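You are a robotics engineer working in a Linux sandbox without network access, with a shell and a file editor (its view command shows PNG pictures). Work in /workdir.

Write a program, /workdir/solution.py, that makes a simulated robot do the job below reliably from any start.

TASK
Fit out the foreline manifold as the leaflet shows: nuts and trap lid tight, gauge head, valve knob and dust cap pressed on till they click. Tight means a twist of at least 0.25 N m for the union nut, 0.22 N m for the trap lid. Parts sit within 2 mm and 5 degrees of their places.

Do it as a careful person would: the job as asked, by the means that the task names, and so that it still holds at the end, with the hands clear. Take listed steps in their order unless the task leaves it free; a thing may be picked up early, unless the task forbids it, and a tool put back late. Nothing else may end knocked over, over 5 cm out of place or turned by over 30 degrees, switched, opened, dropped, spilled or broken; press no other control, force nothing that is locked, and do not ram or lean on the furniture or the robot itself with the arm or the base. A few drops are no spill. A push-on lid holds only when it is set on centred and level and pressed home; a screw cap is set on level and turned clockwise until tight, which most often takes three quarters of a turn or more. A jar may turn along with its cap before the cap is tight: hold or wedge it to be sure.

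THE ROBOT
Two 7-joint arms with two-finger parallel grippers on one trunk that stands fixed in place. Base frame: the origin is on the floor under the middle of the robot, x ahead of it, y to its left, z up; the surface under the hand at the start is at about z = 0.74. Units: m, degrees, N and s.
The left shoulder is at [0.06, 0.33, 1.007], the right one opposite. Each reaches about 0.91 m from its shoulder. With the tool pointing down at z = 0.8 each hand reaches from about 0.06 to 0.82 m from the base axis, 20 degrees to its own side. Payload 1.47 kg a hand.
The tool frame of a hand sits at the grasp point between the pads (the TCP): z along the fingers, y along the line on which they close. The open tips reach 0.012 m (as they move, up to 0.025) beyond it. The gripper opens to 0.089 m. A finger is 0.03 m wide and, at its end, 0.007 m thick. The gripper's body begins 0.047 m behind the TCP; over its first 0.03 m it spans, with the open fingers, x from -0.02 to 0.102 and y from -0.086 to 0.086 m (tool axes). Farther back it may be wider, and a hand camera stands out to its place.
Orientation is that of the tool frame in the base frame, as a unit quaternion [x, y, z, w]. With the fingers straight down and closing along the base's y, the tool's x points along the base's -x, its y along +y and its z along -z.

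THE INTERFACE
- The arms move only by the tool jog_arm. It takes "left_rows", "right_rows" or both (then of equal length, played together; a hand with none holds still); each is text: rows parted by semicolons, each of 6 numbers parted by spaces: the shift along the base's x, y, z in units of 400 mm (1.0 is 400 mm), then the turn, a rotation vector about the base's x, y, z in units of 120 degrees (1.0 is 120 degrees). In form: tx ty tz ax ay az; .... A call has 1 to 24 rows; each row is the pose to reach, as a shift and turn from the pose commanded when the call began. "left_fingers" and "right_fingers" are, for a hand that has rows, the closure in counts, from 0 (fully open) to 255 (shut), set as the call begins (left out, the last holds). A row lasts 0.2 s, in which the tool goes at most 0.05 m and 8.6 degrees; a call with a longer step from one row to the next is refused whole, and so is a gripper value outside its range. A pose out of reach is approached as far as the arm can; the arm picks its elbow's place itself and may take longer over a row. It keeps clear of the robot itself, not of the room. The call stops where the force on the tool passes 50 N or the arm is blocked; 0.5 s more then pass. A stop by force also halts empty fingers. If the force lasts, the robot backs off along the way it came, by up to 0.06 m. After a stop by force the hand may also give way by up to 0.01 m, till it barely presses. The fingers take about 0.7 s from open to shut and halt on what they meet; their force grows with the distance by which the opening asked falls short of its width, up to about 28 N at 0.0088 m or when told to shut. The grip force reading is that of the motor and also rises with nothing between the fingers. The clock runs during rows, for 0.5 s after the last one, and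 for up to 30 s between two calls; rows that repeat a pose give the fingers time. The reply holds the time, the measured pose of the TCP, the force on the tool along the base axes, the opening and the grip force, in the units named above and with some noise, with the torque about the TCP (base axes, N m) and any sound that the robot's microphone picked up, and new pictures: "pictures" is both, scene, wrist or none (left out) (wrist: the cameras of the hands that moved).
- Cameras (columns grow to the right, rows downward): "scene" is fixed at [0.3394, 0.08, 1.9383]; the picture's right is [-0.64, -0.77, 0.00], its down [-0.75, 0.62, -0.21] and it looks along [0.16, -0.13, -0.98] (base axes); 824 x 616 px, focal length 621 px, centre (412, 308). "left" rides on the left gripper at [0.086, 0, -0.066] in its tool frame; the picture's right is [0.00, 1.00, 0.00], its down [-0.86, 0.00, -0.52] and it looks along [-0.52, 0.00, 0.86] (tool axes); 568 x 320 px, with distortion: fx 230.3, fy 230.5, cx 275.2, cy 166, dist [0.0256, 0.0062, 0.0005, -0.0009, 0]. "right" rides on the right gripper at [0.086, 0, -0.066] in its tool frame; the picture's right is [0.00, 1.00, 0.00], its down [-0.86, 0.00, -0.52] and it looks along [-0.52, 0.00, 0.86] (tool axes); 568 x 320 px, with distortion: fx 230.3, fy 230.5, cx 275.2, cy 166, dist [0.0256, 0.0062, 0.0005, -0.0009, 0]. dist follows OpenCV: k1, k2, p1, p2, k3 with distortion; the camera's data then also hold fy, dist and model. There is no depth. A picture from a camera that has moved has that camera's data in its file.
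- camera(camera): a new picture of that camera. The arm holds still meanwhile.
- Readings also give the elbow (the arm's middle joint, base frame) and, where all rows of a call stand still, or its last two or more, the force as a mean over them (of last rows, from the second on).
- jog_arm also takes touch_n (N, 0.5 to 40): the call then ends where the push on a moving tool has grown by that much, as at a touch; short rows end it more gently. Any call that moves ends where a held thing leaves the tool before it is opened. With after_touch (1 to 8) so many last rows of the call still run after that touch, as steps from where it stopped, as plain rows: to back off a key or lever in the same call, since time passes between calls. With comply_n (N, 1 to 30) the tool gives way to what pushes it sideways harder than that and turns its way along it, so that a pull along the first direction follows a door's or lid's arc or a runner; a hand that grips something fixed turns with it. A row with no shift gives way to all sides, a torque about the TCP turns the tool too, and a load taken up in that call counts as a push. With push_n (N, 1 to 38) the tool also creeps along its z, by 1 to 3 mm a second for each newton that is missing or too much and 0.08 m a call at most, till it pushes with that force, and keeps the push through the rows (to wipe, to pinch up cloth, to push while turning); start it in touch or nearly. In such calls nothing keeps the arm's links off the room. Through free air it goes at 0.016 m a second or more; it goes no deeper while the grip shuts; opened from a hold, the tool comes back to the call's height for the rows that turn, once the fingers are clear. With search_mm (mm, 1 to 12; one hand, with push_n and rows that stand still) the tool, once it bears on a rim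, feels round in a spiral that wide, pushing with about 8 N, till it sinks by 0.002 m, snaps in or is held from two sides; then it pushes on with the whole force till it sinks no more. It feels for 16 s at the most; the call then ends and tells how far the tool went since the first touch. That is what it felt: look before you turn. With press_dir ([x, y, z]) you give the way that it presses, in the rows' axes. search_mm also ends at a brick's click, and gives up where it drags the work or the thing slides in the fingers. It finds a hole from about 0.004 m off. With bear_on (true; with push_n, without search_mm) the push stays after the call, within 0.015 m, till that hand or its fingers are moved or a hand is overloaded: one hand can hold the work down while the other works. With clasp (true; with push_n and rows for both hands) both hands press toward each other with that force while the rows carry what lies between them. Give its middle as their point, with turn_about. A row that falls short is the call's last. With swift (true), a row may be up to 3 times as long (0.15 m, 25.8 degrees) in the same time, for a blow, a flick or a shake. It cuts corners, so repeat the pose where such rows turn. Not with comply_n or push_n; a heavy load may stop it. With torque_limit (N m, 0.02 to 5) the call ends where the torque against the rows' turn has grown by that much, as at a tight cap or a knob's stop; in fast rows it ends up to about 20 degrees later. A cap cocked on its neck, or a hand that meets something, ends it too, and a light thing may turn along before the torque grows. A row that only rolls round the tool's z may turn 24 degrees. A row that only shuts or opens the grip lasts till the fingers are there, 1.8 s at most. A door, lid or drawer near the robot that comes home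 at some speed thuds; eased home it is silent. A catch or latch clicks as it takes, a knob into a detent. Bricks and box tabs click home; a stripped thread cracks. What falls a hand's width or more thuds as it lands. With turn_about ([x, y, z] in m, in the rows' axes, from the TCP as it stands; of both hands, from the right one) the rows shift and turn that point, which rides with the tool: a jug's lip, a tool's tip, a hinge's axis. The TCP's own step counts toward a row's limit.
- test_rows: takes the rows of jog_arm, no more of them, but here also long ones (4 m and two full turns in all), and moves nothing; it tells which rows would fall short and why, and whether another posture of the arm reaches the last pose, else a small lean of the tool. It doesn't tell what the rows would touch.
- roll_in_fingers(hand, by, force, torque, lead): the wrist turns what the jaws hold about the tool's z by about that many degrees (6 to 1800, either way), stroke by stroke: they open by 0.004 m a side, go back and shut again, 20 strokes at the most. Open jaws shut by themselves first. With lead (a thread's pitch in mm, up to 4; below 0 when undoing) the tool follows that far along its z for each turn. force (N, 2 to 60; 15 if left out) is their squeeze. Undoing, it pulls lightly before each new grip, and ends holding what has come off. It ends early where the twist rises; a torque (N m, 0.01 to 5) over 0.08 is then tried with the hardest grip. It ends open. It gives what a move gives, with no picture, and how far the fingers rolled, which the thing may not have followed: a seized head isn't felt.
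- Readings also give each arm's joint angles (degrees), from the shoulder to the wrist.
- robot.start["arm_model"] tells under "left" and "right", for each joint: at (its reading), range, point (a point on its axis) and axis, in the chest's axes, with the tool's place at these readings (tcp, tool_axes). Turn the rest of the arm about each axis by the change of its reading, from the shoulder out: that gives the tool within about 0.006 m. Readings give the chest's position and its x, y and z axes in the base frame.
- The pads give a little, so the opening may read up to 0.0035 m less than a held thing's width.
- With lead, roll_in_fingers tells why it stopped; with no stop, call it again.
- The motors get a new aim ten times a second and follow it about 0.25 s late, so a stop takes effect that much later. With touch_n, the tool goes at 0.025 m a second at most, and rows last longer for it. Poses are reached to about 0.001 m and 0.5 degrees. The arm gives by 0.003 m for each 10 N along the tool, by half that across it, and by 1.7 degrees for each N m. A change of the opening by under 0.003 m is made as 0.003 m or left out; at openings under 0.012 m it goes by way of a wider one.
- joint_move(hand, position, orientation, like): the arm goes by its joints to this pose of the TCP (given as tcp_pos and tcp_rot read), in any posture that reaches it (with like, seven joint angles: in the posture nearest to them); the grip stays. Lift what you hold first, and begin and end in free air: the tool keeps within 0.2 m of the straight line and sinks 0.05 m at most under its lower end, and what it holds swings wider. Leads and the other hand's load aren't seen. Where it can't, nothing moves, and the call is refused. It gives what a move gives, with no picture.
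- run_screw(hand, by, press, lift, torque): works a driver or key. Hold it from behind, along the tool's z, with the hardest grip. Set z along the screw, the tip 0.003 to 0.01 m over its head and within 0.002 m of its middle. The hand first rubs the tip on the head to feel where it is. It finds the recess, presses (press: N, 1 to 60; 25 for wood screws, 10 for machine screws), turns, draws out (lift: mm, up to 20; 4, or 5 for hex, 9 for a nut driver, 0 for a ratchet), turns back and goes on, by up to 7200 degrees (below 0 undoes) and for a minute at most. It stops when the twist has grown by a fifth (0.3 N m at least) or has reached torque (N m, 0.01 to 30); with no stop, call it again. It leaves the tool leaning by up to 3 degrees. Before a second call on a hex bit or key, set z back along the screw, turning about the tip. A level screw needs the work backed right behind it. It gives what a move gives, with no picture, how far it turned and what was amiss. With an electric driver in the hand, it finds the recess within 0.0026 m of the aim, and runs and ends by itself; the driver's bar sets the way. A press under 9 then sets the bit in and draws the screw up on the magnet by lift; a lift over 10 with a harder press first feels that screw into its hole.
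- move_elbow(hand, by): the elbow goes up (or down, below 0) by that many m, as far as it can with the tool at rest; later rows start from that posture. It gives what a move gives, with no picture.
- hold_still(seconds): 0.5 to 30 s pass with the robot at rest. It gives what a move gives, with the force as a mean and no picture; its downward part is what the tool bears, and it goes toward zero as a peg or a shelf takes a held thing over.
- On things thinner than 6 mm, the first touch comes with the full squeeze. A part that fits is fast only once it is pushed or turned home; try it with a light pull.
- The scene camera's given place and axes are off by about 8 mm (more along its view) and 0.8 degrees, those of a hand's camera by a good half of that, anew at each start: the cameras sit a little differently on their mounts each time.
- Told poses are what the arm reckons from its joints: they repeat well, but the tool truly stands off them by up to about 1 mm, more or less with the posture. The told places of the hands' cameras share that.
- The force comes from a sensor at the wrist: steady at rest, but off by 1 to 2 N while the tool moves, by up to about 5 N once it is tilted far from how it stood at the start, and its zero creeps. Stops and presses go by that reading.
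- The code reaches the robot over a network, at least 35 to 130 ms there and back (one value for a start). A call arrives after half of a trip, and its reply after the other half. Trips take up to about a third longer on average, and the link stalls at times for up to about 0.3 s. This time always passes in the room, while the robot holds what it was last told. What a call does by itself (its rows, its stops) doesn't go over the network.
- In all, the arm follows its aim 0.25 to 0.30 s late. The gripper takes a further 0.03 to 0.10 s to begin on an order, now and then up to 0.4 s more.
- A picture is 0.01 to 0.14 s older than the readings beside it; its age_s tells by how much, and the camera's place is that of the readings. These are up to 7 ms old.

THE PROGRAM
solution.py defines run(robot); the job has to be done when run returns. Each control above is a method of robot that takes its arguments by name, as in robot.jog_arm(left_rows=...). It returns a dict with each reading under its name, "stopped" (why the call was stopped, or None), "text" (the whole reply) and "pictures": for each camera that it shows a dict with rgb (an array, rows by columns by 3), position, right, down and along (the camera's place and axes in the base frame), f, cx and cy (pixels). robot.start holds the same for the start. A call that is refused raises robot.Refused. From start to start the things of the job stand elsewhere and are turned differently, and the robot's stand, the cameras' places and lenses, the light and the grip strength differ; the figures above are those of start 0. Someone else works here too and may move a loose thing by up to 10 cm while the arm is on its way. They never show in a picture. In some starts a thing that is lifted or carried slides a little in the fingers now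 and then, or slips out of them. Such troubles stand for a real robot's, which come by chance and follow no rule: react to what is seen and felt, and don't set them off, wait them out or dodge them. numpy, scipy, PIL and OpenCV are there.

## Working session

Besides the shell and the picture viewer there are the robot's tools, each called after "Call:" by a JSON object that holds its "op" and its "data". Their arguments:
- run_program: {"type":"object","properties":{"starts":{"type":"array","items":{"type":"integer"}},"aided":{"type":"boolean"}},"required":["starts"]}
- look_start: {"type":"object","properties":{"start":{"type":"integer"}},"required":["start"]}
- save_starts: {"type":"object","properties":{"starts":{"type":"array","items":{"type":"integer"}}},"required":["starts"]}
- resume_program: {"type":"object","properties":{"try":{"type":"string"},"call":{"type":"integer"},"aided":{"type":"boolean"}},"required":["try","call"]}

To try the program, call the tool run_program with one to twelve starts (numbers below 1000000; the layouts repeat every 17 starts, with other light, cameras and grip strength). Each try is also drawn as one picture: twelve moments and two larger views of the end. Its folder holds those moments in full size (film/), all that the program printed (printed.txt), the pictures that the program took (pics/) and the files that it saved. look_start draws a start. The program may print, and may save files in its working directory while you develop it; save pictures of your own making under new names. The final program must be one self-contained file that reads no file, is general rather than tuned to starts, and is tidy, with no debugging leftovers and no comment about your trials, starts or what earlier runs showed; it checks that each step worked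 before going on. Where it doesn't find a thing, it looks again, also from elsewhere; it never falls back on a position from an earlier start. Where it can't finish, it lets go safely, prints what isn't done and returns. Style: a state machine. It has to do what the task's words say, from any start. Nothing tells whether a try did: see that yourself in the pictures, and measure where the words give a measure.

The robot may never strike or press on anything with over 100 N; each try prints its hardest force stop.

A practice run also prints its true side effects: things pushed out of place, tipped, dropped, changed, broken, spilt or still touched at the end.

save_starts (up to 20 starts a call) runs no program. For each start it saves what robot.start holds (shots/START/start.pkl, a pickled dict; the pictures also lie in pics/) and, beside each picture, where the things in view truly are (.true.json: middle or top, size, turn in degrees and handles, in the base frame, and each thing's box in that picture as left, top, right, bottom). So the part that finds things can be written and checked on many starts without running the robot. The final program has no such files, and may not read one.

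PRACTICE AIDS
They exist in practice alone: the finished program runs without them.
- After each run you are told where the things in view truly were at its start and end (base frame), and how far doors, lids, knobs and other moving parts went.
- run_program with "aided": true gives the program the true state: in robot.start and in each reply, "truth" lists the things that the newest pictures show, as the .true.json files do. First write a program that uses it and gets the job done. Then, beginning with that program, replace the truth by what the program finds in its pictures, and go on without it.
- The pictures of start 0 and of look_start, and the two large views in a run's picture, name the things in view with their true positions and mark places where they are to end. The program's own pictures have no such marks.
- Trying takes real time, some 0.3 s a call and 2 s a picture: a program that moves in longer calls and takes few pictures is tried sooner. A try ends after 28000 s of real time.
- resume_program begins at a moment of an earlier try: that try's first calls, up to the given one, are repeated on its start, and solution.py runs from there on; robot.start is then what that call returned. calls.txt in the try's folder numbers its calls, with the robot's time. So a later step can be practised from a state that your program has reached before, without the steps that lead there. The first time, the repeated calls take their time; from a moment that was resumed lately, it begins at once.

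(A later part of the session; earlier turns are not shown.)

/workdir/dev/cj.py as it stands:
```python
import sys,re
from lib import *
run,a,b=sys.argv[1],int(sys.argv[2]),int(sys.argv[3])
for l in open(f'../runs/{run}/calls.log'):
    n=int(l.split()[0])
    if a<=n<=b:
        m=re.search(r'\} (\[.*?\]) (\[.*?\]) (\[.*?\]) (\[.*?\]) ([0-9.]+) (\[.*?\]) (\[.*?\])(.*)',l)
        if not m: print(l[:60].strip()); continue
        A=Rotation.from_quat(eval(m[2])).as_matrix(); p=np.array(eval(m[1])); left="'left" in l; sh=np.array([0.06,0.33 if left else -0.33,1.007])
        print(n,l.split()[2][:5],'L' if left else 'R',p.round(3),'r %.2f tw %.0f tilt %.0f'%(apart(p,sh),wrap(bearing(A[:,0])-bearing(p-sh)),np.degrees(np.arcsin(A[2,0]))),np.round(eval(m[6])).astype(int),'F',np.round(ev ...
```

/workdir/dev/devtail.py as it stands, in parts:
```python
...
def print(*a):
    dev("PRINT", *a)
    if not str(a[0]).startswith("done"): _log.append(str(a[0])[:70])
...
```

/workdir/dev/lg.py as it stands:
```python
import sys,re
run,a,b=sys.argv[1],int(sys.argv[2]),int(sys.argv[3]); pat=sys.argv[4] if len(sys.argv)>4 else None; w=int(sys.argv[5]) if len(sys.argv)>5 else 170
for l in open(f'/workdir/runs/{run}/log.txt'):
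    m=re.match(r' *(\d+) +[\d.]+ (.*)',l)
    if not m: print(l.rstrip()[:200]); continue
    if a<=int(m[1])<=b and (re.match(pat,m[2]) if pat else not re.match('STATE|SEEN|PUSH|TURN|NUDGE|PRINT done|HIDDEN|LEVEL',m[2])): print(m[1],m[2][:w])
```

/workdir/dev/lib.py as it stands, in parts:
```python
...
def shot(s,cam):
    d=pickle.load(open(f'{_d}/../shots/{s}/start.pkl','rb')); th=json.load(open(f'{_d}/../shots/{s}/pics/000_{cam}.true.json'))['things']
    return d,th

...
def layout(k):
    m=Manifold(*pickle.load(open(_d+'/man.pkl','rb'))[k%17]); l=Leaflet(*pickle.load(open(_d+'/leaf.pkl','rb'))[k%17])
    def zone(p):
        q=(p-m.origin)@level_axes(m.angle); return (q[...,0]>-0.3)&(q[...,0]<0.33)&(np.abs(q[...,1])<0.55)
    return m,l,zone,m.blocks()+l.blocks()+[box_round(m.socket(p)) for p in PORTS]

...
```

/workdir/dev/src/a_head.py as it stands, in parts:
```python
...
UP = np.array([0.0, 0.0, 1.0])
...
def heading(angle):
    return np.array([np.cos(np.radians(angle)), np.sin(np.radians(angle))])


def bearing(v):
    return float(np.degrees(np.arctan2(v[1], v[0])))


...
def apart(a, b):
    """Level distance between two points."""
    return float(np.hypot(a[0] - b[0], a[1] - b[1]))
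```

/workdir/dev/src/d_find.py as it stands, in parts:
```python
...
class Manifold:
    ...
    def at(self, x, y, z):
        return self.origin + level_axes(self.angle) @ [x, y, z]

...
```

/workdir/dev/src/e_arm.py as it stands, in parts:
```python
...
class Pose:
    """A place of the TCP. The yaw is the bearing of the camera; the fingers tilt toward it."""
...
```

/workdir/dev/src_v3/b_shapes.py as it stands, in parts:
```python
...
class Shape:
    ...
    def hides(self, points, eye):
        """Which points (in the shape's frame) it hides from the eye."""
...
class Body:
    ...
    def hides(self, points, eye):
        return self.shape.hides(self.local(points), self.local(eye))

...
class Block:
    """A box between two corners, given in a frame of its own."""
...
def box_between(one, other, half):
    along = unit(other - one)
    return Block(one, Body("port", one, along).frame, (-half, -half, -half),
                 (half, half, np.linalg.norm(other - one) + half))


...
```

```bash
cd /workdir/dev; cat > s2.py <<'E'
from lib import *
import collections
R=collections.defaultdict(list)
for s in range(51):
    d,th=shot(s,'scene'); p=d['pictures']['scene']; R[s%17].append((s,np.round(p['position'],2).tolist(),round(p['f'])))
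for f in sorted(glob.glob('../runs/02[34]_start*/pics/000_scene.json')):
    s=int(f.split('start')[1].split('/')[0]); p=json.load(open(f))
    if s>50: R[s%17].append((s,np.round(p['position'],2).tolist(),round(p['f'])))
for k in sorted(R): print(k,R[k])
E
python s2.py
```

```text
0 [(0, [0.34, 0.08, 1.94], 621), (17, [0.39, -0.25, 1.84], 571), (34, [0.37, 0.08, 1.82], 706), (51, [0.4, -0.19, 1.85], 563), (102, [0.35, 0.06, 1.82], 738)]
1 [(1, [0.13, 0.04, 1.81], 784), (18, [0.0, -0.19, 2.12], 846), (35, [0.03, -0.18, 2.13], 846), (52, [0.11, 0.03, 1.8], 794), (103, [0.22, 0.29, 1.91], 711)]
2 [(2, [0.19, 0.25, 1.89], 706), (19, [0.06, 0.17, 1.8], 670), (36, [0.15, -0.04, 1.82], 749), (53, [0.04, 0.05, 1.79], 715), (104, [0.26, 0.42, 1.79], 642)]
3 [(3, [0.39, -0.63, 1.66], 632), (20, [0.2, -0.19, 2.2], 846), (37, [0.15, -0.18, 2.19], 846), (54, [0.32, -0.13, 1.87], 836), (105, [0.36, -0.31, 1.83], 641)]
4 [(4, [0.4, -0.02, 1.84], 651), (21, [0.4, -0.02, 1.84], 646), (38, [0.38, 0.1, 1.83], 670), (55, [0.28, -0.36, 2.13], 846), (106, [0.24, 0.15, 2.15], 846)]
5 [(5, [0.08, -0.19, 2.12], 846), (22, [0.35, -0.02, 1.84], 699), (39, [0.32, -0.24, 1.82], 773), (56, [0.36, -0.11, 1.84], 691), (107, [0.38, 0.26, 1.79], 712)]
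6 [(6, [0.18, -0.43, 2.11], 846), (23, [0.3, -0.29, 1.8], 752), (40, [0.33, 0.18, 1.78], 712), (57, [0.03, -0.1, 2.1], 846), (108, [0.2, -0.3, 2.14], 846)]
7 [(7, [0.38, -0.15, 1.83], 739), (24, [0.33, -0.19, 1.81], 738), (41, [0.37, -0.19, 1.82], 737), (58, [0.31, -0.36, 1.77], 655), (109, [0.37, -0.36, 1.78], 646)]
8 [(8, [0.02, -0.78, 1.44], 686), (25, [0.13, 0.17, 1.77], 610), (42, [0.15, -0.01, 1.82], 760), (59, [-0.01, -0.05, 1.77], 825), (110, [-0.01, 0.36, 1.63], 779)]
9 [(9, [0.11, -0.04, 1.75], 685), (26, [0.16, -0.01, 1.77], 665), (43, [0.14, -0.21, 2.1], 846), (60, [0.16, -0.07, 1.77], 660), (111, [0.15, -0.03, 1.77], 666)]
10 [(10, [0.14, -0.36, 2.13], 846), (27, [0.37, 0.15, 1.81], 735), (44, [0.35, -0.39, 1.81], 679)]
11 [(11, [0.25, -0.07, 1.78], 796), (28, [0.3, 0.3, 1.77], 645), (45, [0.36, -0.21, 1.77], 736)]
12 [(12, [0.1, -0.29, 2.1], 846), (29, [0.18, -0.38, 2.09], 846), (46, [0.11, -0.63, 1.47], 739)]
13 [(13, [0.37, -0.16, 1.8], 735), (30, [0.38, 0.02, 1.79], 730), (47, [0.41, -0.27, 1.8], 714)]
14 [(14, [0.31, -0.13, 1.75], 756), (31, [0.34, -0.18, 1.77], 755), (48, [0.32, -0.14, 1.76], 755)]
15 [(15, [0.35, -0.15, 1.82], 679), (32, [-0.02, 1.35, 1.72], 846), (49, [0.26, 0.31, 2.13], 846), (100, [0.4, 0.02, 1.84], 667)]
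16 [(16, [0.25, 0.27, 2.11], 846), (33, [0.4, -0.1, 1.82], 816), (50, [0.33, -0.75, 1.45], 720), (101, [0.22, 0.24, 2.11], 827)]
```

```bash
cd /workdir/dev; cat > s3.py <<'E'
from lib import *
def blocks(sh,tcp):
    aim=bearing(tcp-sh); r=apart(tcp,sh); w=np.array([r-0.076,tcp[2]-sh[2]+0.247]); d=np.hypot(*w)
    a=np.arctan2(w[1],w[0])+np.arccos(np.clip((0.2977**2+d*d-0.3512**2)/(2*0.2977*d),-1,1))
    el=sh+np.append(0.2977*np.cos(a)*heading(aim),0.2977*np.sin(a)); A=Pose(tcp,aim+90).axes
    return [box_between(sh-0.2*UP,sh,0.07),box_between(sh,el,0.08),box_between(el,tcp+UP*0.26,0.1),Block(tcp,A,(-0.06,-0.095,-0.3),(0.125,0.095,0.03))]
cases=[]
for s in range(51):
    d,th=shot(s,'scene'); cases.append((s,d['pictures']['scene']['position'],d['left_tcp_pos'],d['right_tcp_pos']))
d,_=shot(8,'scene'); cases.append((110,[-0.0081,0.3619,1.6334],[0.4,0.35,1.05],[0.4,-0.25,1.05]))
for s,eye,lp,rp in cases:
    eye=np.array(eye); m=layout(s)[0]; floor=np.array([m.at(x,y,0) for x in np.linspace(-0.2,0.15,12) for y in np.linspace(-0.35,0.4,24)])
    for h,sg,p in (('left',1,lp),('right',-1,rp)):
        sh=np.array([0.06,0.33*sg,1.007]); row=[]
        for tcp in [sh+np.append(r*heading(o*sg),0.07) for o,r in ((55,.27),(55,.42),(-55,.27),(-55,.42),(20,.42),(0,.5))]+[np.array(p)]:
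            row.append(round(float(np.any([b.hides(floor,eye) for b in blocks(sh,tcp)],0).mean()),2))
        if row[0]>0.05: print(s,eye.round(2),h,row)
E
python s3.py
```

```text
8 [ 0.02 -0.78  1.44] right [0.94, 0.55, 0.1, 0.12, 0.12, 0.18, 0.12]
32 [-0.02  1.35  1.72] left [0.4, 0.89, 0.0, 0.0, 0.63, 0.22, 0.4]
46 [ 0.11 -0.63  1.47] right [1.0, 1.0, 0.05, 0.03, 0.85, 0.53, 0.23]
50 [ 0.33 -0.75  1.45] right [0.1, 1.0, 0.0, 0.0, 0.9, 0.42, 0.03]
110 [-0.01  0.36  1.63] left [0.53, 0.61, 1.0, 0.99, 0.41, 0.43, 0.42]
```

```bash
cd /workdir/dev; python lg.py 024_start110 600 730 'SEEN|PRINT|CHOSE' 420 | cut -c1-420 | head -60
```

```text
601 SEEN [('blanking stopper', [0.5137, -0.145], 0, 1.03, 0.54, 0.75), ('trap lid', [0.4526, -0.4621], 0, 1.05, 0.43, 1.0), ('valve knob', [0.3391, -0.2964], 0, 0.97, 0.55, 0.99), ('valve housing', [0.3468, -0.2046], 0, 0.97, 0.48, 0.93)]
603 SEEN [('union nut', [0.2858, 0.0314], 0, 1.04, 0.61, 1.0), ('gauge head', [0.3027, -0.0592], 0, 1.01, 0.65, 1.0)]
608 SEEN [('union nut', [0.5568, 0.1676], 0, 1.02, 0.52, 1.0), ('union nut', [0.361, 0.2737], 0, 0.94, 0.44, 1.0)]
613 SEEN [('trap lid', [0.454, -0.4625], 0, 0.99, 0.39, 1.0)]
615 SEEN [('gauge tube', [0.364, -0.3967], 0, 1.03, 0.59, 1.0)]
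617 SEEN [('valve housing', [0.3463, -0.2044], 0, 1.02, 0.61, 1.0), ('dust cap', [0.2334, -0.1599], 0, 1.0, 0.69, 1.0), ('valve knob', [0.3387, -0.2965], 0, 0.96, 0.67, 1.0), ('gauge tube', [0.3629, -0.3983], 0, 0.97, 0.49, 1.0), ('valve knob', [0.1653, -0.439], 0, 0.78, 0.34, 1.0)]
619 SEEN [('union nut', [0.5086, -0.0322], 0, 1.03, 0.54, 0.77), ('blanking stopper', [0.5133, -0.1453], 0, 1.02, 0.64, 1.0), ('valve knob', [0.3387, -0.2953], 0, 0.98, 0.56, 1.0), ('gauge head', [0.3022, -0.0583], 0, 1.0, 0.55, 1.0), ('valve housing', [0.3458, -0.2041], 0, 0.95, 0.52, 1.0)]
621 SEEN [('trap lid', [0.4541, -0.4625], 0, 0.99, 0.36, 1.0)]
623 SEEN [('valve housing', [0.3464, -0.2051], 0, 1.02, 0.63, 1.0), ('dust cap', [0.2328, -0.1598], 0, 0.97, 0.67, 1.0), ('gauge head', [0.3031, -0.0586], 0, 0.92, 0.69, 1.0), ('valve knob', [0.3385, -0.2979], 0, 0.79, 0.72, 0.54)]
625 SEEN [('gauge tube', [0.3636, -0.3966], 0, 1.02, 0.6, 1.0)]
627 SEEN [('union nut', [0.5081, -0.0339], 0, 1.03, 0.63, 1.0), ('gauge head', [0.3016, -0.0589], 0, 1.0, 0.57, 0.84), ('union nut', [0.2849, 0.0316], 0, 0.93, 0.49, 0.77)]
629 SEEN [('union nut', [0.2858, 0.0312], 0, 1.03, 0.63, 1.0), ('gauge head', [0.3027, -0.0594], 0, 1.02, 0.66, 1.0)]
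635 SEEN [('union nut', [0.5568, 0.1675], 0, 1.02, 0.47, 1.0), ('union nut', [0.3614, 0.2737], 0, 0.93, 0.44, 1.0)]
637 SEEN [('union nut', [0.3596, 0.273], 0, 1.04, 0.53, 1.0)]
637 PRINT setback: the hose nozzle is not to be seen
649 PRINT setback: the hose nozzle is not on its port
658 PRINT done: large ring on the trap port
669 PRINT done: small ring on the gauge port
678 PRINT done: small ring on the vent port
687 PRINT done: small ring on the spare port
696 PRINT done: small ring on the pump port
698 SEEN [('trap lid', [0.4535, -0.4631], 0, 1.07, 0.42, 1.0), ('valve knob', [0.3367, -0.2964], 0, 0.99, 0.51, 1.0), ('valve housing', [0.346, -0.2046], 0, 0.97, 0.5, 1.0), ('blanking stopper', [0.5138, -0.145], 0, 0.9, 0.54, 0.62), ('gauge tube', [0.363, -0.3963], 0, 0.7, 0.53, 1.0)]
700 SEEN [('blanking stopper', [0.5124, -0.1461], 0, 1.02, 0.44, 1.0), ('valve knob', [0.3381, -0.2962], 0, 0.99, 0.64, 1.0), ('gauge tube', [0.3634, -0.3962], 0, 1.0, 0.57, 1.0), ('trap lid', [0.4527, -0.4634], 0, 0.95, 0.55, 0.65)]
703 SEEN [('blanking stopper', [0.5123, -0.1477], 0, 0.99, 0.51, 1.0), ('valve knob', [0.338, -0.2966], 0, 1.0, 0.63, 1.0), ('valve housing', [0.3456, -0.2049], 0, 0.93, 0.58, 1.0)]
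707 SEEN []
711 SEEN [('blanking stopper', [0.5138, -0.1448], 0, 1.02, 0.54, 0.79), ('trap lid', [0.4532, -0.4619], 0, 1.03, 0.39, 1.0), ('valve knob', [0.3394, -0.296], 0, 0.97, 0.56, 0.99), ('valve housing', [0.3471, -0.2044], 0, 0.96, 0.48, 0.93)]
716 SEEN [('union nut', [0.3594, 0.2734], 0, 1.04, 0.53, 1.0)]
716 PRINT setback: the gauge tube is not to be seen
724 PRINT setback: the fingers shut to 0 mm on the gauge tube
729 PRINT setback: the gauge tube is not on its port
```

```bash
cd /workdir/dev; python lg.py 024_start100 410 800 'PRINT|CHOSE|TEXT|SEEN' 330 | cut -c1-330 | head -90
```

```text
411 PRINT done: gauge tube on the gauge port
411 CHOSE union nut on the gauge port left [0.5727 0.244  0.74  ] lean 0 yaw 90 tilt 0 clr 51.4 cost 3.8  0
414 SEEN [('union nut', [0.5727, 0.2443], 0, 0.89, 0.61, 1.0)]
421 TEXT ['heard: thud', 'stopped in row 4 (left hand): the held thing left the tool; the commanded pose is now the measured one']
421 PRINT setback: the union nut left the fingers
430 PRINT done: large ring on the trap port
432 SEEN [('union nut', [0.4896, 0.1528], 0, 0.96, 0.69, 1.0), ('union nut', [0.6187, 0.1944], 90, 0.96, 0.64, 1.0), ('union nut', [0.4757, 0.0576], 0, 0.79, 0.66, 0.58)]
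432 CHOSE union nut on the gauge port left [0.4768 0.0571 0.74  ] lean 0 yaw -23 tilt 0 clr 18.1 cost 3.8  0
435 SEEN [('union nut', [0.4761, 0.0581], 0, 1.03, 0.58, 1.0), ('union nut', [0.4886, 0.1532], 0, 1.02, 0.53, 1.0)]
482 PRINT done: union nut on the gauge port
482 CHOSE union nut on the vent port right [ 0.4622 -0.162   0.74  ] lean 0 yaw -37 tilt 0 clr 20.1 cost 3.9  0
487 SEEN [('gauge head', [0.5553, -0.1288], 0, 1.04, 0.5, 0.96), ('union nut', [0.4624, -0.1622], 0, 0.97, 0.6, 1.0), ('valve knob', [0.4145, -0.0721], 0, 0.79, 0.35, 1.0)]
532 PRINT done: union nut on the vent port
532 CHOSE union nut on the spare port right [0.4886 0.1532 0.74  ] lean 0 yaw -32 tilt 0 clr 33.1 cost 3.8  0
535 SEEN [('union nut', [0.4887, 0.153], 0, 0.99, 0.62, 1.0)]
582 PRINT done: union nut on the spare port
582 CHOSE trap lid on the trap port right [ 0.5811 -0.2709  0.74  ] lean 0 yaw -14 tilt 0 clr 30.4 cost 3.8 relay 0
586 SEEN [('trap lid', [0.581, -0.2711], 0, 1.01, 0.4, 1.0)]
594 SEEN [('gauge head', [0.5546, -0.1296], 0, 1.03, 0.63, 0.76)]
598 CHOSE trap lid on the trap port left [ 0.5486 -0.0307  0.74  ] lean 0 yaw 34 tilt 0 clr 15.9 cost 3.8  0
604 SEEN [('gauge head', [0.555, -0.128], 0, 0.99, 0.54, 0.77), ('trap lid', [0.548, -0.031], 0, 0.97, 0.49, 1.0)]
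650 PRINT done: trap lid on the trap port
650 PRINT setback: no hand can get at the union nut
652 SEEN []
654 SEEN []
657 SEEN []
660 SEEN [('gauge head', [0.5551, -0.1286], 0, 0.98, 0.68, 1.0), ('valve knob', [0.5084, -0.4049], 0, 0.99, 0.68, 1.0), ('dust cap', [0.7463, -0.1915], 0, 0.96, 0.69, 1.0), ('valve knob', [0.8261, 0.524], 0, 0.78, 0.34, 1.0)]
663 SEEN []
665 SEEN []
667 SEEN []
669 SEEN []
671 SEEN [('gauge head', [0.5555, -0.1287], 0, 0.99, 0.63, 1.0)]
673 SEEN [('gauge head', [0.5556, -0.1287], 0, 0.99, 0.63, 1.0)]
678 SEEN [('valve knob', [0.5078, -0.4056], 0, 1.01, 0.66, 1.0), ('gauge head', [0.5553, -0.1286], 0, 0.98, 0.62, 1.0)]
680 SEEN [('gauge head', [0.5547, -0.1285], 0, 1.02, 0.58, 1.0), ('dust cap', [0.7465, -0.1918], 0, 0.99, 0.61, 1.0)]
682 SEEN [('valve knob', [0.5091, -0.404], 0, 0.96, 0.66, 1.0)]
684 SEEN [('valve knob', [0.5087, -0.4037], 0, 0.97, 0.65, 1.0)]
684 PRINT setback: the union nut is not to be seen
693 PRINT setback: the union nut is not on its port
702 PRINT done: hose nozzle on the pump port
704 SEEN [('gauge head', [0.5546, -0.1289], 0, 1.02, 0.62, 1.0), ('dust cap', [0.7466, -0.1922], 0, 0.96, 0.63, 1.0)]
706 SEEN [('dust cap', [0.7472, -0.1922], 0, 0.99, 0.69, 0.93)]
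709 SEEN [('gauge head', [0.5552, -0.1291], 0, 1.03, 0.65, 1.0), ('dust cap', [0.7467, -0.1922], 0, 0.99, 0.7, 1.0)]
712 SEEN [('gauge head', [0.5551, -0.1286], 0, 0.98, 0.68, 1.0), ('valve knob', [0.5084, -0.4049], 0, 0.99, 0.67, 1.0), ('dust cap', [0.7463, -0.1915], 0, 0.96, 0.71, 1.0), ('union nut', [0.6179, 0.1948], 90, 0.89, 0.64, 1.0), ('valve knob', [0.8254, 0.5234], 0, 0.78, 0.35, 1.0)]
712 CHOSE union nut on the pump port left [0.6179 0.1948 0.74  ] lean 90 yaw 257 tilt 62 clr 3.4 cost 22.6 relay -30
715 SEEN [('union nut', [0.6184, 0.1949], 90, 0.93, 0.65, 1.0)]
727 SEEN []
731 CHOSE union nut on the pump port right [0.531  0.1854 0.74  ] lean 0 yaw -62 tilt 0 clr 54.2 cost 4.4  0
738 SEEN [('union nut', [0.5308, 0.1852], 180, 0.82, 0.5, 1.0)]
738 CHOSE union nut on the pump port right [0.5308 0.1852 0.74  ] lean 180 yaw -72 tilt -30 clr 27.0 cost 7.3 relay 62
740 SEEN [('union nut', [0.5312, 0.1847], 180, 0.82, 0.51, 1.0)]
756 CHOSE union nut on the pump port left [0.5667 0.2572 0.74  ] lean 90 yaw 4 tilt -30 clr 33.5 cost 5.9 relay 62
764 SEEN [('union nut', [0.5666, 0.2623], 90, 1.01, 0.66, 1.0)]
780 CHOSE union nut on the pump port right [0.5307 0.1854 0.74  ] lean 0 yaw -62 tilt 0 clr 53.9 cost 4.1  0
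788 SEEN [('union nut', [0.5305, 0.1843], 0, 0.87, 0.61, 1.0)]
794 TEXT ['heard: thud', 'stopped in row 5 (right hand): the held thing left the tool; the commanded pose is now the measured one']
794 PRINT setback: the union nut left the fingers
799 SEEN [('union nut', [0.5524, 0.1676], 90, 0.93, 0.65, 1.0)]
799 CHOSE union nut on the pump port right [0.5524 0.1676 0.74  ] lean 90 yaw 157 tilt 0 clr 27.7 cost 10.0 relay 62
```

```bash
cd /workdir/dev; python lg.py 024_start107 490 530 '.' 200 | cut -c1-200 | head -50; python cj.py 024_start107 496 512; python lg.py 024_start103 505 530 '.' 200 | cut -c1-200 | head -30; grep -n "passed its limit" ../runs/024_start103/calls.log | cut -c1-400
```

```text
490 JUMP right [ 36.1  -1.9   6.  106.    0.1  75.9 -20. ] [0.0001 0.0003 0.    ]
493 SEEN [('union nut', [0.5323, 0.0972], 0, 1.03, 0.59, 1.0)]
493 AGAIN [-0.8 -0.9  0. ] 16.8
493 STATE take union nut on the spare port right
496 LEVEL 0.7408 [-0.3 -1.4  0.6] [ 0.     -0.0001 -0.0096]
498 HELD union nut w 0.0512 [ 0.4 -0.  29.8]
498 STATE carry union nut on the spare port right
501 STATE seat union nut on the spare port right
505 SEAT union nut [0. 0.] depth 3.5 [0.06 0.18]
505 PRINT setback: the union nut on the spare port does not go on
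505 STATE set_down union nut on the spare port right
506 PRINT setback: the right hand was stopped: stopped in row 3 (right hand): the force on the tool passed its limit at 65 N (the readings are from after the stop); the commanded pose is now the measu
506 STATE set_down union nut on the spare port right
510 SEEN []
511 DOWN True [ 0.4995 -0.0126  0.7506] 0 0 80 [ 21.9  29.4  14.8 111.4 -11.2  40.3 -72.6]
513 STATE choose union nut on the spare port right
513 CHOSE union nut on the spare port right [ 0.4995 -0.0126  0.74  ] lean 0 yaw 116 tilt 0 clr 28.4 cost 3.8  0
513 STATE approach union nut on the spare port right
515 SEEN [('union nut', [0.4987, -0.0125], 0, 0.9, 0.58, 1.0)]
515 AGAIN [-0.9  0.1  0. ] 29.3
515 STATE take union nut on the spare port right
518 LEVEL 0.7404 [-0.8 -1.3  0.8] [ 0.0001  0.0002 -0.01  ]
520 HELD union nut w 0.0504 [ 0.1 -0.  28.9]
520 STATE carry union nut on the spare port right
523 STATE seat union nut on the spare port right
528 SEAT union nut [0. 0.] depth -3.2 [ 0.14 -0.49]
529 STATE screw union nut on the spare port right
496 jog_a R [0.532 0.097 0.76 ] r 0.64 tw 110 tilt 0 [  29   48   17   83  -16   51 -101] F [ 0 -1  1]  ["stopped in row 6 (right hand): the force on the tool changed by as much as was asked; the commanded pose no
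497 jog_a R [0.532 0.098 0.771] r 0.64 tw 110 tilt -0 [  29   47   18   83  -16   52 -101] F [ 0 -1  0]  
498 jog_a R [0.533 0.098 0.771] r 0.64 tw 110 tilt -0 [  29   47   18   83  -16   52 -101] F [ 0 -1  2]  
499 jog_a R [0.533 0.098 0.894] r 0.64 tw 110 tilt -0 [  28   38   20   78  -14   67 -103] F [ 0 -1  0]  
500 jog_a R [ 0.625 -0.112  0.893] r 0.61 tw 69 tilt 0 [ 15  30   7  88  -4  62 -67] F [ 0 -1  0]  
501 jog_a R [ 0.625 -0.11   0.876] r 0.61 tw 69 tilt -0 [ 16  31   7  90  -5  59 -66] F [-1 -1  0]  
502 jog_a R [ 0.625 -0.111  0.862] r 0.61 tw 69 tilt 0 [ 15  32   7  91  -4  57 -66] F [ 0 -1  0]  
503 jog_a R [ 0.625 -0.111  0.85 ] r 0.61 tw 69 tilt -0 [ 15  33   7  91  -4  56 -66] F [ 0 -1  0]  
504 jog_a R [ 0.625 -0.111  0.836] r 0.61 tw 69 tilt 0 [ 15  34   7  92  -5  54 -66] F [ 0 -2  0]  
505 jog_a R [ 0.625 -0.11   0.824] r 0.61 tw 69 tilt -1 [ 16  35   7  92  -5  53 -65] F [ 0 -1  0]  ["stopped in row 4 (right hand): the force on the tool changed by as much as was asked; the commanded pose no
506 jog_a R [ 0.625 -0.112  0.827] r 0.61 tw 68 tilt 0 [ 15  35   7  92  -5  54 -66] F [ 2 -1 -5]  ['stops so far: 1, the hardest at 65 N', 'stopped in row 3 (right hand): the force on the tool passed its lim
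507 jog_a R [ 0.624 -0.112  0.879] r 0.60 tw 69 tilt 0 [ 15  31   8  90  -4  60 -66] F [ 0 -1  0]  ['stops so far: 1, the hardest at 65 N']
508 jog_a R [ 0.499 -0.013  0.878] r 0.54 tw 80 tilt -1 [ 21  20  16 107  -7  54 -75] F [-1 -1 -1]  ['stops so far: 1, the hardest at 65 N']
509 jog_a R [ 0.5   -0.013  0.832] r 0.54 tw 80 tilt -0 [ 21  24  16 110  -9  47 -74] F [ 0 -1 -1]  ['stops so far: 1, the hardest at 65 N']
510 jog_a R [ 0.5   -0.013  0.832] r 0.54 tw 80 tilt 0 [ 21  24  16 110  -9  47 -74] F [-1 -1 -1]  ['stops so far: 1, the hardest at 65 N']
511 jog_a R [ 0.5   -0.013  0.78 ] r 0.54 tw 80 tilt -0 [ 22  29  15 111 -11  40 -73] F [-1 -2  1]  ['stops so far: 1, the hardest at 65 N', "stopped in row 12 (right hand): the force on the tool changed by as
512 jog_a R [ 0.5   -0.013  0.78 ] r 0.54 tw 80 tilt -0 [ 22  29  15 111 -11  40 -73] F [-1 -1  0]  ['stops so far: 1, the hardest at 65 N']
506 HELD trap lid w 0.0576 [ 0.9  0.  27.9]
506 STATE carry trap lid on the trap port left
509 STATE seat trap lid on the trap port left
512 SEAT trap lid [0. 0.] depth 2.0 [-0.09 -0.31]
513 PRINT setback: the trap lid on the trap port does not go on
513 STATE set_down trap lid on the trap port left
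517 SEEN []
518 DOWN True [0.5756 0.326  0.7449] 0 0 -80 [ 19.7  27.1 -19.9 117.6  14.6  37.7 -90.4]
520 STATE choose trap lid on the trap port left
520 CHOSE trap lid on the trap port left [0.5756 0.326  0.74  ] lean 0 yaw -80 tilt 0 clr 15.8 cost 3.8  0
520 STATE approach trap lid on the trap port left
522 SEEN [('trap lid', [0.5756, 0.3263], 0, 0.52, 0.4, 1.0)]
522 AGAIN [-0.   0.3  0. ] 16.1
522 STATE take trap lid on the trap port left
525 LEVEL 0.7399 [0.4 0.  0.6] [ 0.0006  0.0003 -0.011 ]
527 HELD trap lid w 0.0576 [-0.2 -0.1 28.6]
527 STATE carry trap lid on the trap port left
529 STATE seat trap lid on the trap port left
671:671 1224.1 jog_arm {'right_rows': 1} [0.5754, 0.0995, 0.8975] [-0.705, 0.709, 0.004, 0.0] [-0.2, 0.0, 1.7] [-0.09, 0.1, -0.01] 0.0 [58.0, 49.5, -33.0, 61.8, 25.7, 75.4, 118.5] [0.2179, -0.132, 1.164] ['heard: snap', 'stops so far: 1, the hardest at 50 N', 'stopped in row 1 (right hand): the force on the tool passed its limit at 50 N (the readings are from after the stop); the commanded pose is
```

```bash
cd /workdir/dev; python pv.py 024_start100 432 652 654 657 712 715; cat pv.py
```

```text
from lib import *
run=sys.argv[1]; P=runpics(run); ims=[]
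for a in sys.argv[2:]:
    n=max(k for k in P if k<=int(a)); im=Image.open(P[n]).convert('RGB').resize((568,320)); ImageDraw.Draw(im).text((3,3),str(n),fill=(255,255,0)); ims.append(im)
sheet(ims,2)
```

View /tmp/a.png

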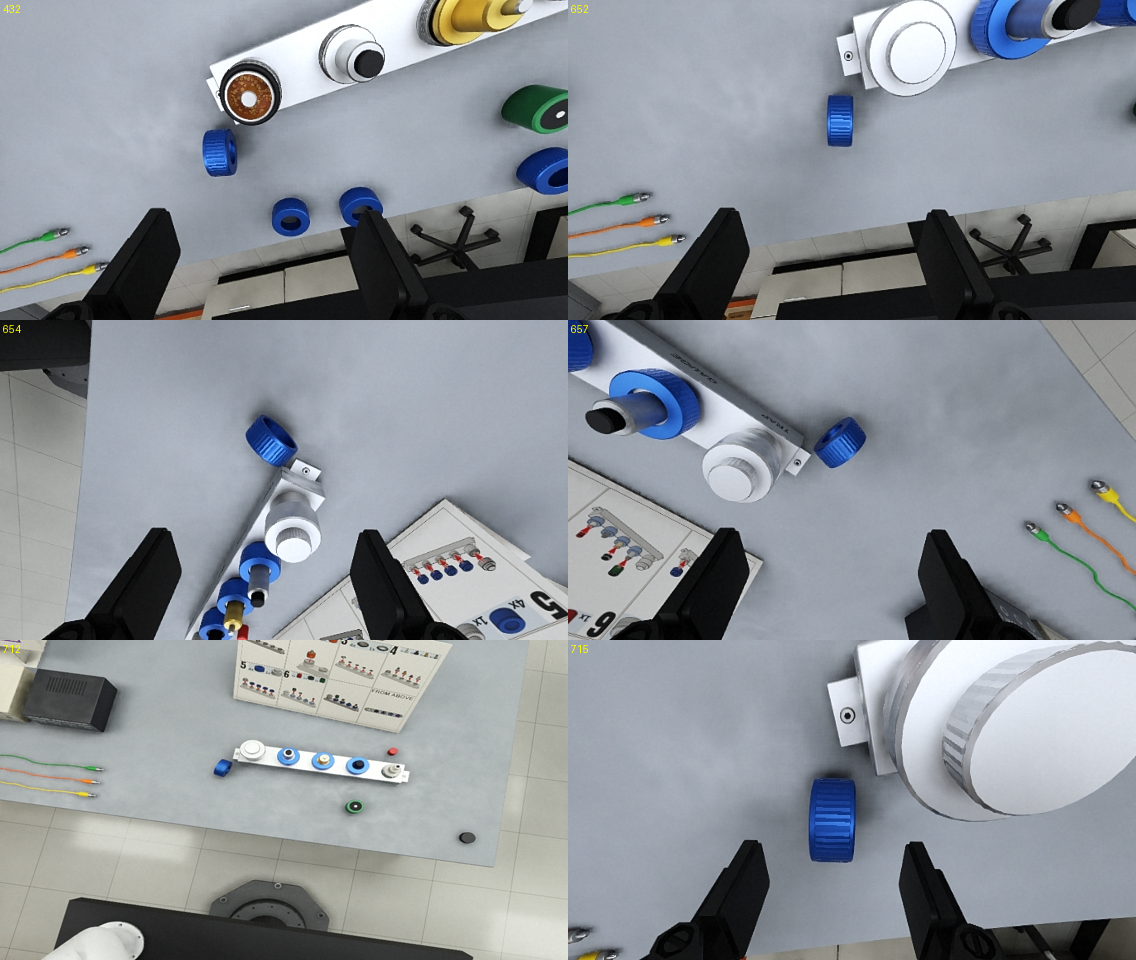

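```bash
cd /workdir/dev; cat dr.py; python dr.py ../runs/016_* ../runs/017_* ../runs/019_* 2>&1 | cut -c1-200 | tail -70
```

```text
from lib import *
for run in sys.argv[1:]:
    run=os.path.basename(run)
    if not os.path.exists(f'../runs/{run}/truth.log'): continue
    T,C=table(run),calls(run); m=layout(int(run.split('start')[1]))[0]
    for l in open(f'../runs/{run}/log.txt'):
        if ' HELD ' in l: n0=int(l.split()[0]); kind=l.split(' HELD ')[1].split(' w ')[0]
        if 'left the fingers' in l and 'PRINT' in l:
            n=int(l.split()[0]); p0=C[n0][1]; p=C[max(k for k in C if k<=n)][1]; end=None
            before=[t[1] for k in sorted(T) if k<=n0 for t in T[k] if NAMES.get(t[0],t[0])==kind]
            for k in [k for k in sorted(T) if k>n+1][:12]:
                c=[t for t in T[k] if NAMES.get(t[0],t[0])==kind and not any(apart(t[1],b)<0.002 for b in before[-60:])]
                if c: end=min(c,key=lambda t:apart(t[1],p)); break
            print(run,kind,'calls +%d'%(n-n0),'moved %.0f up %.0f'%(apart(p,p0)*1e3,(p[2]-p0[2])*1e3),'rel',((p-m.origin)[:2]*1e3).round(),'->',end and ('rel',((np.array(end[1])-m.origin)*1e3).round(),'tilt',end[2],'off %.0f'%(apart(end[1],p)*1e3)))
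016_start1 drying cartridge calls +1 moved 0 up 84 rel [ 17. 298.] -> ('rel', array([ 25., 302.,  23.]), 'tilt', 0, 'off 9')
016_start1 union nut calls +1 moved 1 up 117 rel [-133.   90.] -> ('rel', array([-157.,  140.,   12.]), 'tilt', 0, 'off 56')
016_start10 gauge tube calls +1 moved 0 up 123 rel [ 211. -242.] -> ('rel', array([ 303., -224.,   26.]), 'tilt', 0, 'off 94')
016_start4 gauge tube calls +1 moved 0 up 92 rel [-131. -106.] -> ('rel', array([-171.,  -93.,   26.]), 'tilt', 0, 'off 42')
019_start20 small ring calls +1 moved 1 up 75 rel [-74. 170.] -> ('rel', array([-76., 166.,   5.]), 'tilt', 0, 'off 5')
019_start20 small ring calls +2 moved 259 up 77 rel [  1. -80.] -> ('rel', array([ -8., -74.,  55.]), 'tilt', 0, 'off 11')
019_start21 small ring calls +2 moved 100 up 84 rel [-50. 140.] -> ('rel', array([-88., 191.,   5.]), 'tilt', 0, 'off 63')
019_start21 union nut calls +1 moved 0 up 123 rel [-132.  180.] -> ('rel', array([-127.,  165.,   12.]), 'tilt', 0, 'off 16')
019_start21 union nut calls +1 moved 0 up 122 rel [ 99. 174.] -> ('rel', array([101., 176.,  12.]), 'tilt', 0, 'off 3')
019_start21 valve knob calls +2 moved 152 up 124 rel [ -45. -228.] -> ('rel', array([ -74., -264.,    8.]), 'tilt', 180, 'off 46')
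019_start22 union nut calls +1 moved 0 up 124 rel [-206.  158.] -> None
019_start23 union nut calls +1 moved 1 up 117 rel [-175.  136.] -> ('rel', array([-184.,  130.,   12.]), 'tilt', 0, 'off 11')
019_start23 union nut calls +2 moved 0 up 61 rel [-104.  300.] -> ('rel', array([-123.,  289.,   12.]), 'tilt', 0, 'off 22')
019_start26 union nut calls +2 moved 207 up 75 rel [-135.  -15.] -> ('rel', array([-121.,   33.,   12.]), 'tilt', 0, 'off 50')
019_start26 union nut calls +1 moved 1 up 61 rel [-132.  383.] -> ('rel', array([-104.,  428.,   12.]), 'tilt', 0, 'off 53')
```

```bash
cd /workdir/dev; cat src/a_head.py src/b_shapes.py
```

```text
"""Fits out the foreline manifold in the order of its leaflet.

Every part is a solid of revolution. One model of each serves to find it in a
picture, to measure it on the bench, in the fingers or on its port, and to keep
the hand clear of it. A state machine takes the parts one at a time.
Lengths are in metres and angles in degrees unless a comment says otherwise.
"""
import itertools
from contextlib import suppress
from dataclasses import dataclass, field, replace
from functools import cached_property, lru_cache

import cv2
import numpy as np
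from scipy import ndimage
from scipy.optimize import least_squares
from scipy.spatial import ConvexHull
from scipy.spatial.transform import Rotation

MM = 0.001
UP = np.array([0.0, 0.0, 1.0])
BENCH = 0.74


def unit(v):
    v = np.asarray(v, float)
    return v / np.maximum(np.linalg.norm(v, axis=-1, keepdims=True), 1e-12)


def heading(angle):
    return np.array([np.cos(np.radians(angle)), np.sin(np.radians(angle))])


def bearing(v):
    return float(np.degrees(np.arctan2(v[1], v[0])))


def wrap(angle):
    return (angle + 180.0) % 360.0 - 180.0


def apart(a, b):
    """Level distance between two points."""
    return float(np.hypot(a[0] - b[0], a[1] - b[1]))


# ---------------------------------------------------------------- shapes

# Each finish has two shades: that of faces which look up, and that of the others.
# A shade is a lightness, a warmth and a greenness against the bench top.
FINISHES = {
    "steel": ((0.26, 0.11, 0.01), (-0.25, 0.03, 0.00)),
    "rim": ((0.08, 0.08, 0.00), (-0.47, 0.02, 0.00)),
    "white": ((0.19, 0.20, 0.03), (-0.15, 0.19, 0.03)),
    "slate": ((-0.50, 0.03, 0.00), (-0.75, 0.00, 0.00)),
    "black": ((-0.70, 0.00, 0.00), (-0.78, 0.00, 0.00)),
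    "brass": ((0.06, 1.13, 0.43), (-0.32, 1.22, 0.33)),
    "orange": ((-0.19, 1.74, -0.08), (-0.55, 1.13, -0.30)),
    "red": ((-0.24, 1.44, -0.99), (-0.61, 0.81, -0.59)),
    "green": ((-0.30, -0.16, 0.77), (-0.68, -0.11, 0.46)),
    "blue": ((-0.16, -1.50, -0.16), (-0.66, -0.71, -0.21)),
}
SHADES = np.array(list(FINISHES.values())).reshape(-1, 3)


class Shape:
    """A solid of revolution, given by its outline of (radius, height, finish) in mm.

    The outline runs outward along the bottom, up the side and inward over the
    top. Each finish is that of the face which begins at its corner.
    """
    CELL = 0.25 * MM

    def __init__(self, outline):
        self.corners = np.array([c[:2] for c in outline], float) * MM
        self.finishes = [c[2] for c in outline]
        self.runs = np.roll(self.corners, -1, 0) - self.corners
        self.normals = unit(self.runs[:, ::-1] * [1, -1])
        self.radius, self.height = self.corners.max(0)
        self.wall = self.corners[self.corners[:, 0] > 0.85 * self.radius, 1].max()
        self.real = self.corners[:, 0] + np.roll(self.corners[:, 0], -1) > 0
        cells = np.round(self.corners / self.CELL).astype(np.int32)
        self.solid = np.zeros(cells.max(0)[::-1] + 3, np.uint8)
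        cv2.fillPoly(self.solid, [cells + [0, 1]], 1)
        self.solid = cv2.erode(self.solid, np.ones((3, 3), np.uint8))

    @cached_property
    def centre(self):
        """The height of its centre of mass."""
        weight = self.solid @ np.arange(self.solid.shape[1])
        return np.average(np.arange(len(weight)), weights=weight) * self.CELL

    @cached_property
    def rests(self):
        """The leans, other than upright, at which it can lie on a level top."""
        both = np.concatenate([self.corners, self.corners * [-1, 1]]) - [0, self.centre]
        hull, leans = both[ConvexHull(both).vertices], []
        for corner, run in zip(hull, np.roll(hull, -1, 0) - hull):
            length = np.linalg.norm(run)
            if length > 0.01 and -2 * MM < -corner @ run / length < length + 2 * MM:
                leans.append(round(bearing(run)) % 360)
        return sorted(lean for lean in leans if 0 < lean <= 180)

    def falls_to(self, lean):
        """The lean at which it comes to rest when it is let go on the bench at another."""
        cos, sin = heading(lean)
        radius, height = self.corners[(self.corners @ [sin, -cos]).argmax()]
        sense = 1 if (self.centre - height) * sin > radius * cos else -1
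        return min([0, *self.rests], key=lambda rest: abs(rest - lean) + 360 * ((rest - lean) * sense < -3))

    def radius_at(self, heights):
        """Its greatest radius within 2 mm of each of these heights."""
        radii = (self.solid * np.arange(self.solid.shape[1])).max(1) * self.CELL
        radii = ndimage.maximum_filter1d(np.pad(radii, 10), 17)
        return np.interp(heights / self.CELL + 11, np.arange(len(radii)), radii)

    def hides(self, points, eye):
        """Which points (in the shape's frame) it hides from the eye."""
        rays = unit(eye - points)
        nearest = ((UP * self.height / 2 - points) * rays).sum(1)
        span = np.hypot(self.radius, self.height / 2)
        steps = np.maximum(nearest[:, None] + np.arange(-span, span, 0.7 * MM), 0.6 * MM)
        way = points[:, None] + rays[:, None] * steps[..., None]
        col = np.round(np.hypot(way[..., 0], way[..., 1]) / self.CELL).astype(int)
        row = np.round(way[..., 2] / self.CELL).astype(int) + 1
        rows, cols = self.solid.shape
        return self.solid[row.clip(0, rows - 1), col.clip(0, cols - 1)].any(1)

    @staticmethod
    def _swept(section, turn):
        return np.stack([section[..., 0] * np.cos(turn), section[..., 0] * np.sin(turn),
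                         section[..., 1] + 0 * turn], -1)

    def faces(self, eye, step, up):
        """Points on the faces that the eye sees, with their shades and apparent areas."""
        points, areas, finishes, upward = [], [], [], []
        for i in np.flatnonzero(self.real):
            length = np.linalg.norm(self.runs[i])
            bands = max(1, round(length / step))
            for band in range(bands):
                at = self.corners[i] + self.runs[i] * (band + 0.5) / bands
                count = max(3, round(2 * np.pi * at[0] / step))
                turn = (np.arange(count) + 0.5 * band) * 2 * np.pi / count
                ring = self._swept(at, turn)
                facing = (self._swept(self.normals[i], turn) * unit(eye - ring)).sum(1)
                points.append(ring)
                areas.append(facing * length / bands * 2 * np.pi * at[0] / count)
                finishes += [list(FINISHES).index(self.finishes[i])] * count
                upward.append(self._swept(self.normals[i], turn) @ up > 0.5)
        points, areas = np.concatenate(points), np.concatenate(areas)
        shades = 2 * np.array(finishes) + ~np.concatenate(upward)
        keep = np.flatnonzero(areas > 0)
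        keep = keep[~self.hides(points[keep], eye)]
        return points[keep], shades[keep], areas[keep]

    def edges(self, eye, step):
        """Points and directions of the creases and outlines that the eye sees."""
        points, tangents = [], []
        for i, corner in enumerate(self.corners):
            if corner[0] > 0:
                count = max(10, round(2 * np.pi * corner[0] / step))
                turn = np.arange(count) * 2 * np.pi / count
                ring = self._swept(corner, turn)
                before, after = ((self._swept(self.normals[k], turn) * (eye - ring)).sum(1) > 0
                                 for k in (i - 1, i))
                sharp = (self.normals[i - 1] @ self.normals[i] < 0.3
                         or self.finishes[i - 1] != self.finishes[i])
                keep = (before != after) | (before & after & sharp)
                points.append(ring[keep])
                tangents.append(np.stack([-np.sin(turn), np.cos(turn), 0 * turn], 1)[keep])
            if self.runs[i, 1] > 3 * MM and corner[0] < np.hypot(eye[0], eye[1]):
                count = max(1, round(self.runs[i, 1] / step))
                wall = corner + np.outer((np.arange(count) + 0.5) / count, self.runs[i])
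                graze = np.arccos(corner[0] / np.hypot(eye[0], eye[1]))
                for side in (-graze, graze):
                    points.append(self._swept(wall, np.arctan2(eye[1], eye[0]) + side))
                    tangents.append(np.tile(UP, (count, 1)))
        points, tangents = np.concatenate(points), np.concatenate(tangents)
        keep = ~self.hides(points, eye)
        return points[keep], tangents[keep]


def centring_ring(bore, spigot, outside):
    turns = np.radians(np.linspace(-110, 110, 7))
    rubber = [(outside - 3 + 3 * np.cos(t), 5.5 + 3 * np.sin(t), "black") for t in turns]
    return Shape([(bore, 0, "rim"), (spigot, 0, "rim")] + rubber[:-1]
                 + [rubber[-1][:2] + ("rim",), (spigot, 10.6, "rim"), (bore, 10.6, "rim")])


def fitting(finish, *upper):
    return Shape([(0, 3, finish), (13.5, 3, finish), (13.5, 0, finish), (19.8, 0, finish),
                  (19.8, 5.5, finish)] + list(upper))


SHAPES = {
    "drying cartridge": Shape([(0, 0, "orange"), (19.3, 0, "orange"), (19.3, 28.5, "orange"),
                               (6.4, 28.5, "orange"), (6.4, 46.3, "steel"), (0, 46.3, "steel")]),
    "small ring": centring_ring(10.4, 12.8, 17.4),
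    "large ring": centring_ring(17.2, 19.5, 24.2),
    "gauge tube": fitting("steel", (11.9, 5.5, "steel"), (11.9, 40.5, "steel"), (7.5, 40.5, "black"),
                          (7.5, 51.3, "black"), (0, 51.3, "black")),
    "valve housing": fitting("brass", (11.9, 5.5, "brass"), (11.9, 35.5, "brass"),
                             (3.9, 35.5, "brass"), (3.9, 45.7, "steel"), (0, 45.7, "steel")),
    "blanking stopper": fitting("black", (9.8, 5.5, "black"), (9.8, 31, "black"), (0, 31, "black")),
    "hose nozzle": fitting("white", (11.9, 5.5, "white"), (11.9, 29, "white"), (6.7, 29, "white"),
                           (6.7, 51, "white"), (4.2, 51, "slate"), (0, 51, "slate")),
    "union nut": Shape([(22.5, 0, "blue"), (25.9, 0, "blue"), (25.9, 24, "blue"), (14, 24, "blue"),
                        (14, 19, "blue"), (22.5, 19, "blue")]),
    "trap lid": Shape([(0, 21, "steel"), (25.5, 21, "steel"), (25.5, 0, "steel"), (28.8, 0, "steel"),
                       (28.8, 25.5, "steel"), (16.9, 25.5, "steel"), (16.9, 40.3, "steel"),
                       (0, 40.3, "steel")]),
    "gauge head": Shape([(0, 12, "black"), (8.5, 12, "black"), (8.5, 0, "green"), (19.6, 0, "green"),
                         (19.6, 36, "green"), (14.7, 36, "black"), (3.2, 36, "white"),
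                         (0, 36, "white")]),
    "valve knob": Shape([(0, 10, "black"), (4.5, 10, "black"), (4.5, 0, "slate"), (17, 0, "slate"),
                         (17, 15, "slate"), (0, 15, "slate")]),
    "dust cap": Shape([(0, 20, "red"), (7.5, 20, "red"), (7.5, 0, "red"), (10.3, 0, "red"),
                       (10.3, 22.6, "red"), (0, 22.6, "red")]),
    "port": Shape([(0, 0, "steel"), (21.3, 0, "steel"), (21.3, 14.5, "steel"), (13.4, 14.5, "black"),
                   (13.4, 1, "black"), (0, 1, "black")]),
    "trap": Shape([(0, 0, "steel"), (24.3, 0, "steel"), (24.3, 34, "steel"), (20.5, 34, "steel"),
                   (20.5, 1, "steel"), (0, 1, "steel")]),
}


@dataclass(eq=False)
class Body:
    """A shape at a place: the middle of its bottom, and the way that its top points."""
    kind: str
    base: np.ndarray
    axis: np.ndarray = field(default_factory=UP.copy)

    @property
    def shape(self):
        return SHAPES[self.kind]

    @property
    def frame(self):
        across = unit(np.cross([0.36, 0.48, 0.8], self.axis))
        return np.column_stack([across, np.cross(self.axis, across), self.axis])

    @property
    def middle(self):
        return self.base + self.axis * self.shape.height / 2

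    @property
    def lean(self):
        return float(np.degrees(np.arccos(np.clip(self.axis[2], -1, 1))))

    @property
    def upright(self):
        return self.lean < 45

    @property
    def lying(self):
        return 45 <= self.lean < 170

    @property
    def top(self):
        return self.base[2] + self.extent(UP)

    @property
    def foot(self):
        """The point under its middle, at the level of its lowest point."""
        return np.append(self.middle[:2], self.base[2] - self.extent(-UP))

    @property
    def spread(self):
        """How far it reaches from its middle, seen from above."""
        return float(np.hypot(self.shape.radius, self.shape.height / 2 * np.hypot(*self.axis[:2])))

    def extent(self, way):
        """How far it reaches from the middle of its bottom along a direction."""
        along = float(self.axis @ way)
        return float((self.shape.corners @ [np.sqrt(max(0.0, 1 - along ** 2)), along]).max())

    def local(self, points):
        return (points - self.base) @ self.frame

    def moved(self, shift, turn=(0, 0, 0)):
        """A copy, shifted and turned (in radians) about its middle."""
        axis = Rotation.from_rotvec(turn).apply(self.axis)
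        return Body(self.kind, self.middle + shift - axis * self.shape.height / 2, axis)

    def hides(self, points, eye):
        return self.shape.hides(self.local(points), self.local(eye))

    def faces(self, eye, step):
        points, shades, areas = self.shape.faces(self.local(eye), step, UP @ self.frame)
        return points @ self.frame.T + self.base, shades, areas

    def edges(self, eye, step):
        points, tangents = self.shape.edges(self.local(eye), step)
        return points @ self.frame.T + self.base, tangents @ self.frame.T


def resting(kind, spot, lean=0.0, toward=0.0):
    """A part that rests on a spot with its top leaning toward a bearing."""
    height, across = heading(lean)
    body = Body(kind, np.zeros(3), np.append(across * heading(toward), height))
    return body.moved(spot - body.foot)


def settled(body):
    """A part as it comes to rest on the bench when it is let go like this."""
    return resting(body.kind, np.append(body.middle[:2], BENCH), body.shape.falls_to(body.lean),
                   bearing(body.axis))


@dataclass
class Block:
    """A box between two corners, given in a frame of its own."""
    origin: np.ndarray
    axes: np.ndarray
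    low: tuple
    high: tuple

    def hides(self, points, eye):
        start, rays = (eye - self.origin) @ self.axes, (points - eye) @ self.axes
        enter, leave = 0.0, 1.0
        for k in range(3):
            rate = 1 / np.where(np.abs(rays[..., k]) < 1e-9, 1e-9, rays[..., k])
            one, other = (self.low[k] - start[k]) * rate, (self.high[k] - start[k]) * rate
            enter = np.maximum(enter, np.minimum(one, other))
            leave = np.minimum(leave, np.maximum(one, other))
        return enter < leave

    def skin(self, step):
        """Points all over its surface."""
        lines = [np.linspace(a, b, int((b - a) / step) + 2) for a, b in zip(self.low, self.high)]
        grid = np.stack(np.meshgrid(*lines), -1).reshape(-1, 3)
        outer = ((grid == self.low) | (grid == self.high)).any(1)
        return grid[outer] @ self.axes.T + self.origin


def box_round(body, margin=2 * MM):
    wide = body.shape.radius + margin
    return Block(body.base, body.frame, (-wide, -wide, -margin), (wide, wide, body.shape.height + margin))


def box_between(one, other, half):
    along = unit(other - one)
    return Block(one, Body("port", one, along).frame, (-half, -half, -half),
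                 (half, half, np.linalg.norm(other - one) + half))


def tip_reach(opening):
    """How far the finger tips reach beyond the TCP: the fingers swing on 55 mm links."""
    return float(np.sqrt(0.055 ** 2 - (opening / 2 - 0.009) ** 2) - 0.030)


def finger_blocks(position, axes, opening, margin=0.0):
    pad, tip, blocks = opening / 2, tip_reach(opening), []
    for wide, thick, near, far in ((0.015, 0.008, 0.0, 0.014), (0.015, 0.015, 0.012, 0.044),
                                   (0.018, 0.033, 0.042, 0.062), (0.020, 0.042, 0.059, 0.110)):
        for inner, outer in ((pad, pad + thick), (-pad - thick, -pad)):
            blocks.append(Block(position, axes, (-wide - margin, inner - margin, tip - far),
                                (wide + margin, outer + margin, tip - near + margin)))
    return blocks


@lru_cache(maxsize=None)
def hand_skin(opening):
    """Points on the fingers, the gripper's body, its camera and the wrist, in the tool's frame."""
    here = np.zeros(3), np.eye(3)
    rest = [Block(*here, (-0.038, -0.056, -0.170), (0.038, 0.056, -0.078)),
            Block(*here, (0.060, -0.024, -0.077), (0.102, 0.024, -0.047)),
            Block(*here, (0.030, -0.024, -0.125), (0.120, 0.024, -0.077)),
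            Block(*here, (-0.055, -0.055, -0.280), (0.055, 0.055, -0.170))]
    return np.concatenate([block.skin(7 * MM) for block in finger_blocks(*here, opening)]
                          + [block.skin(14 * MM) for block in rest])
```

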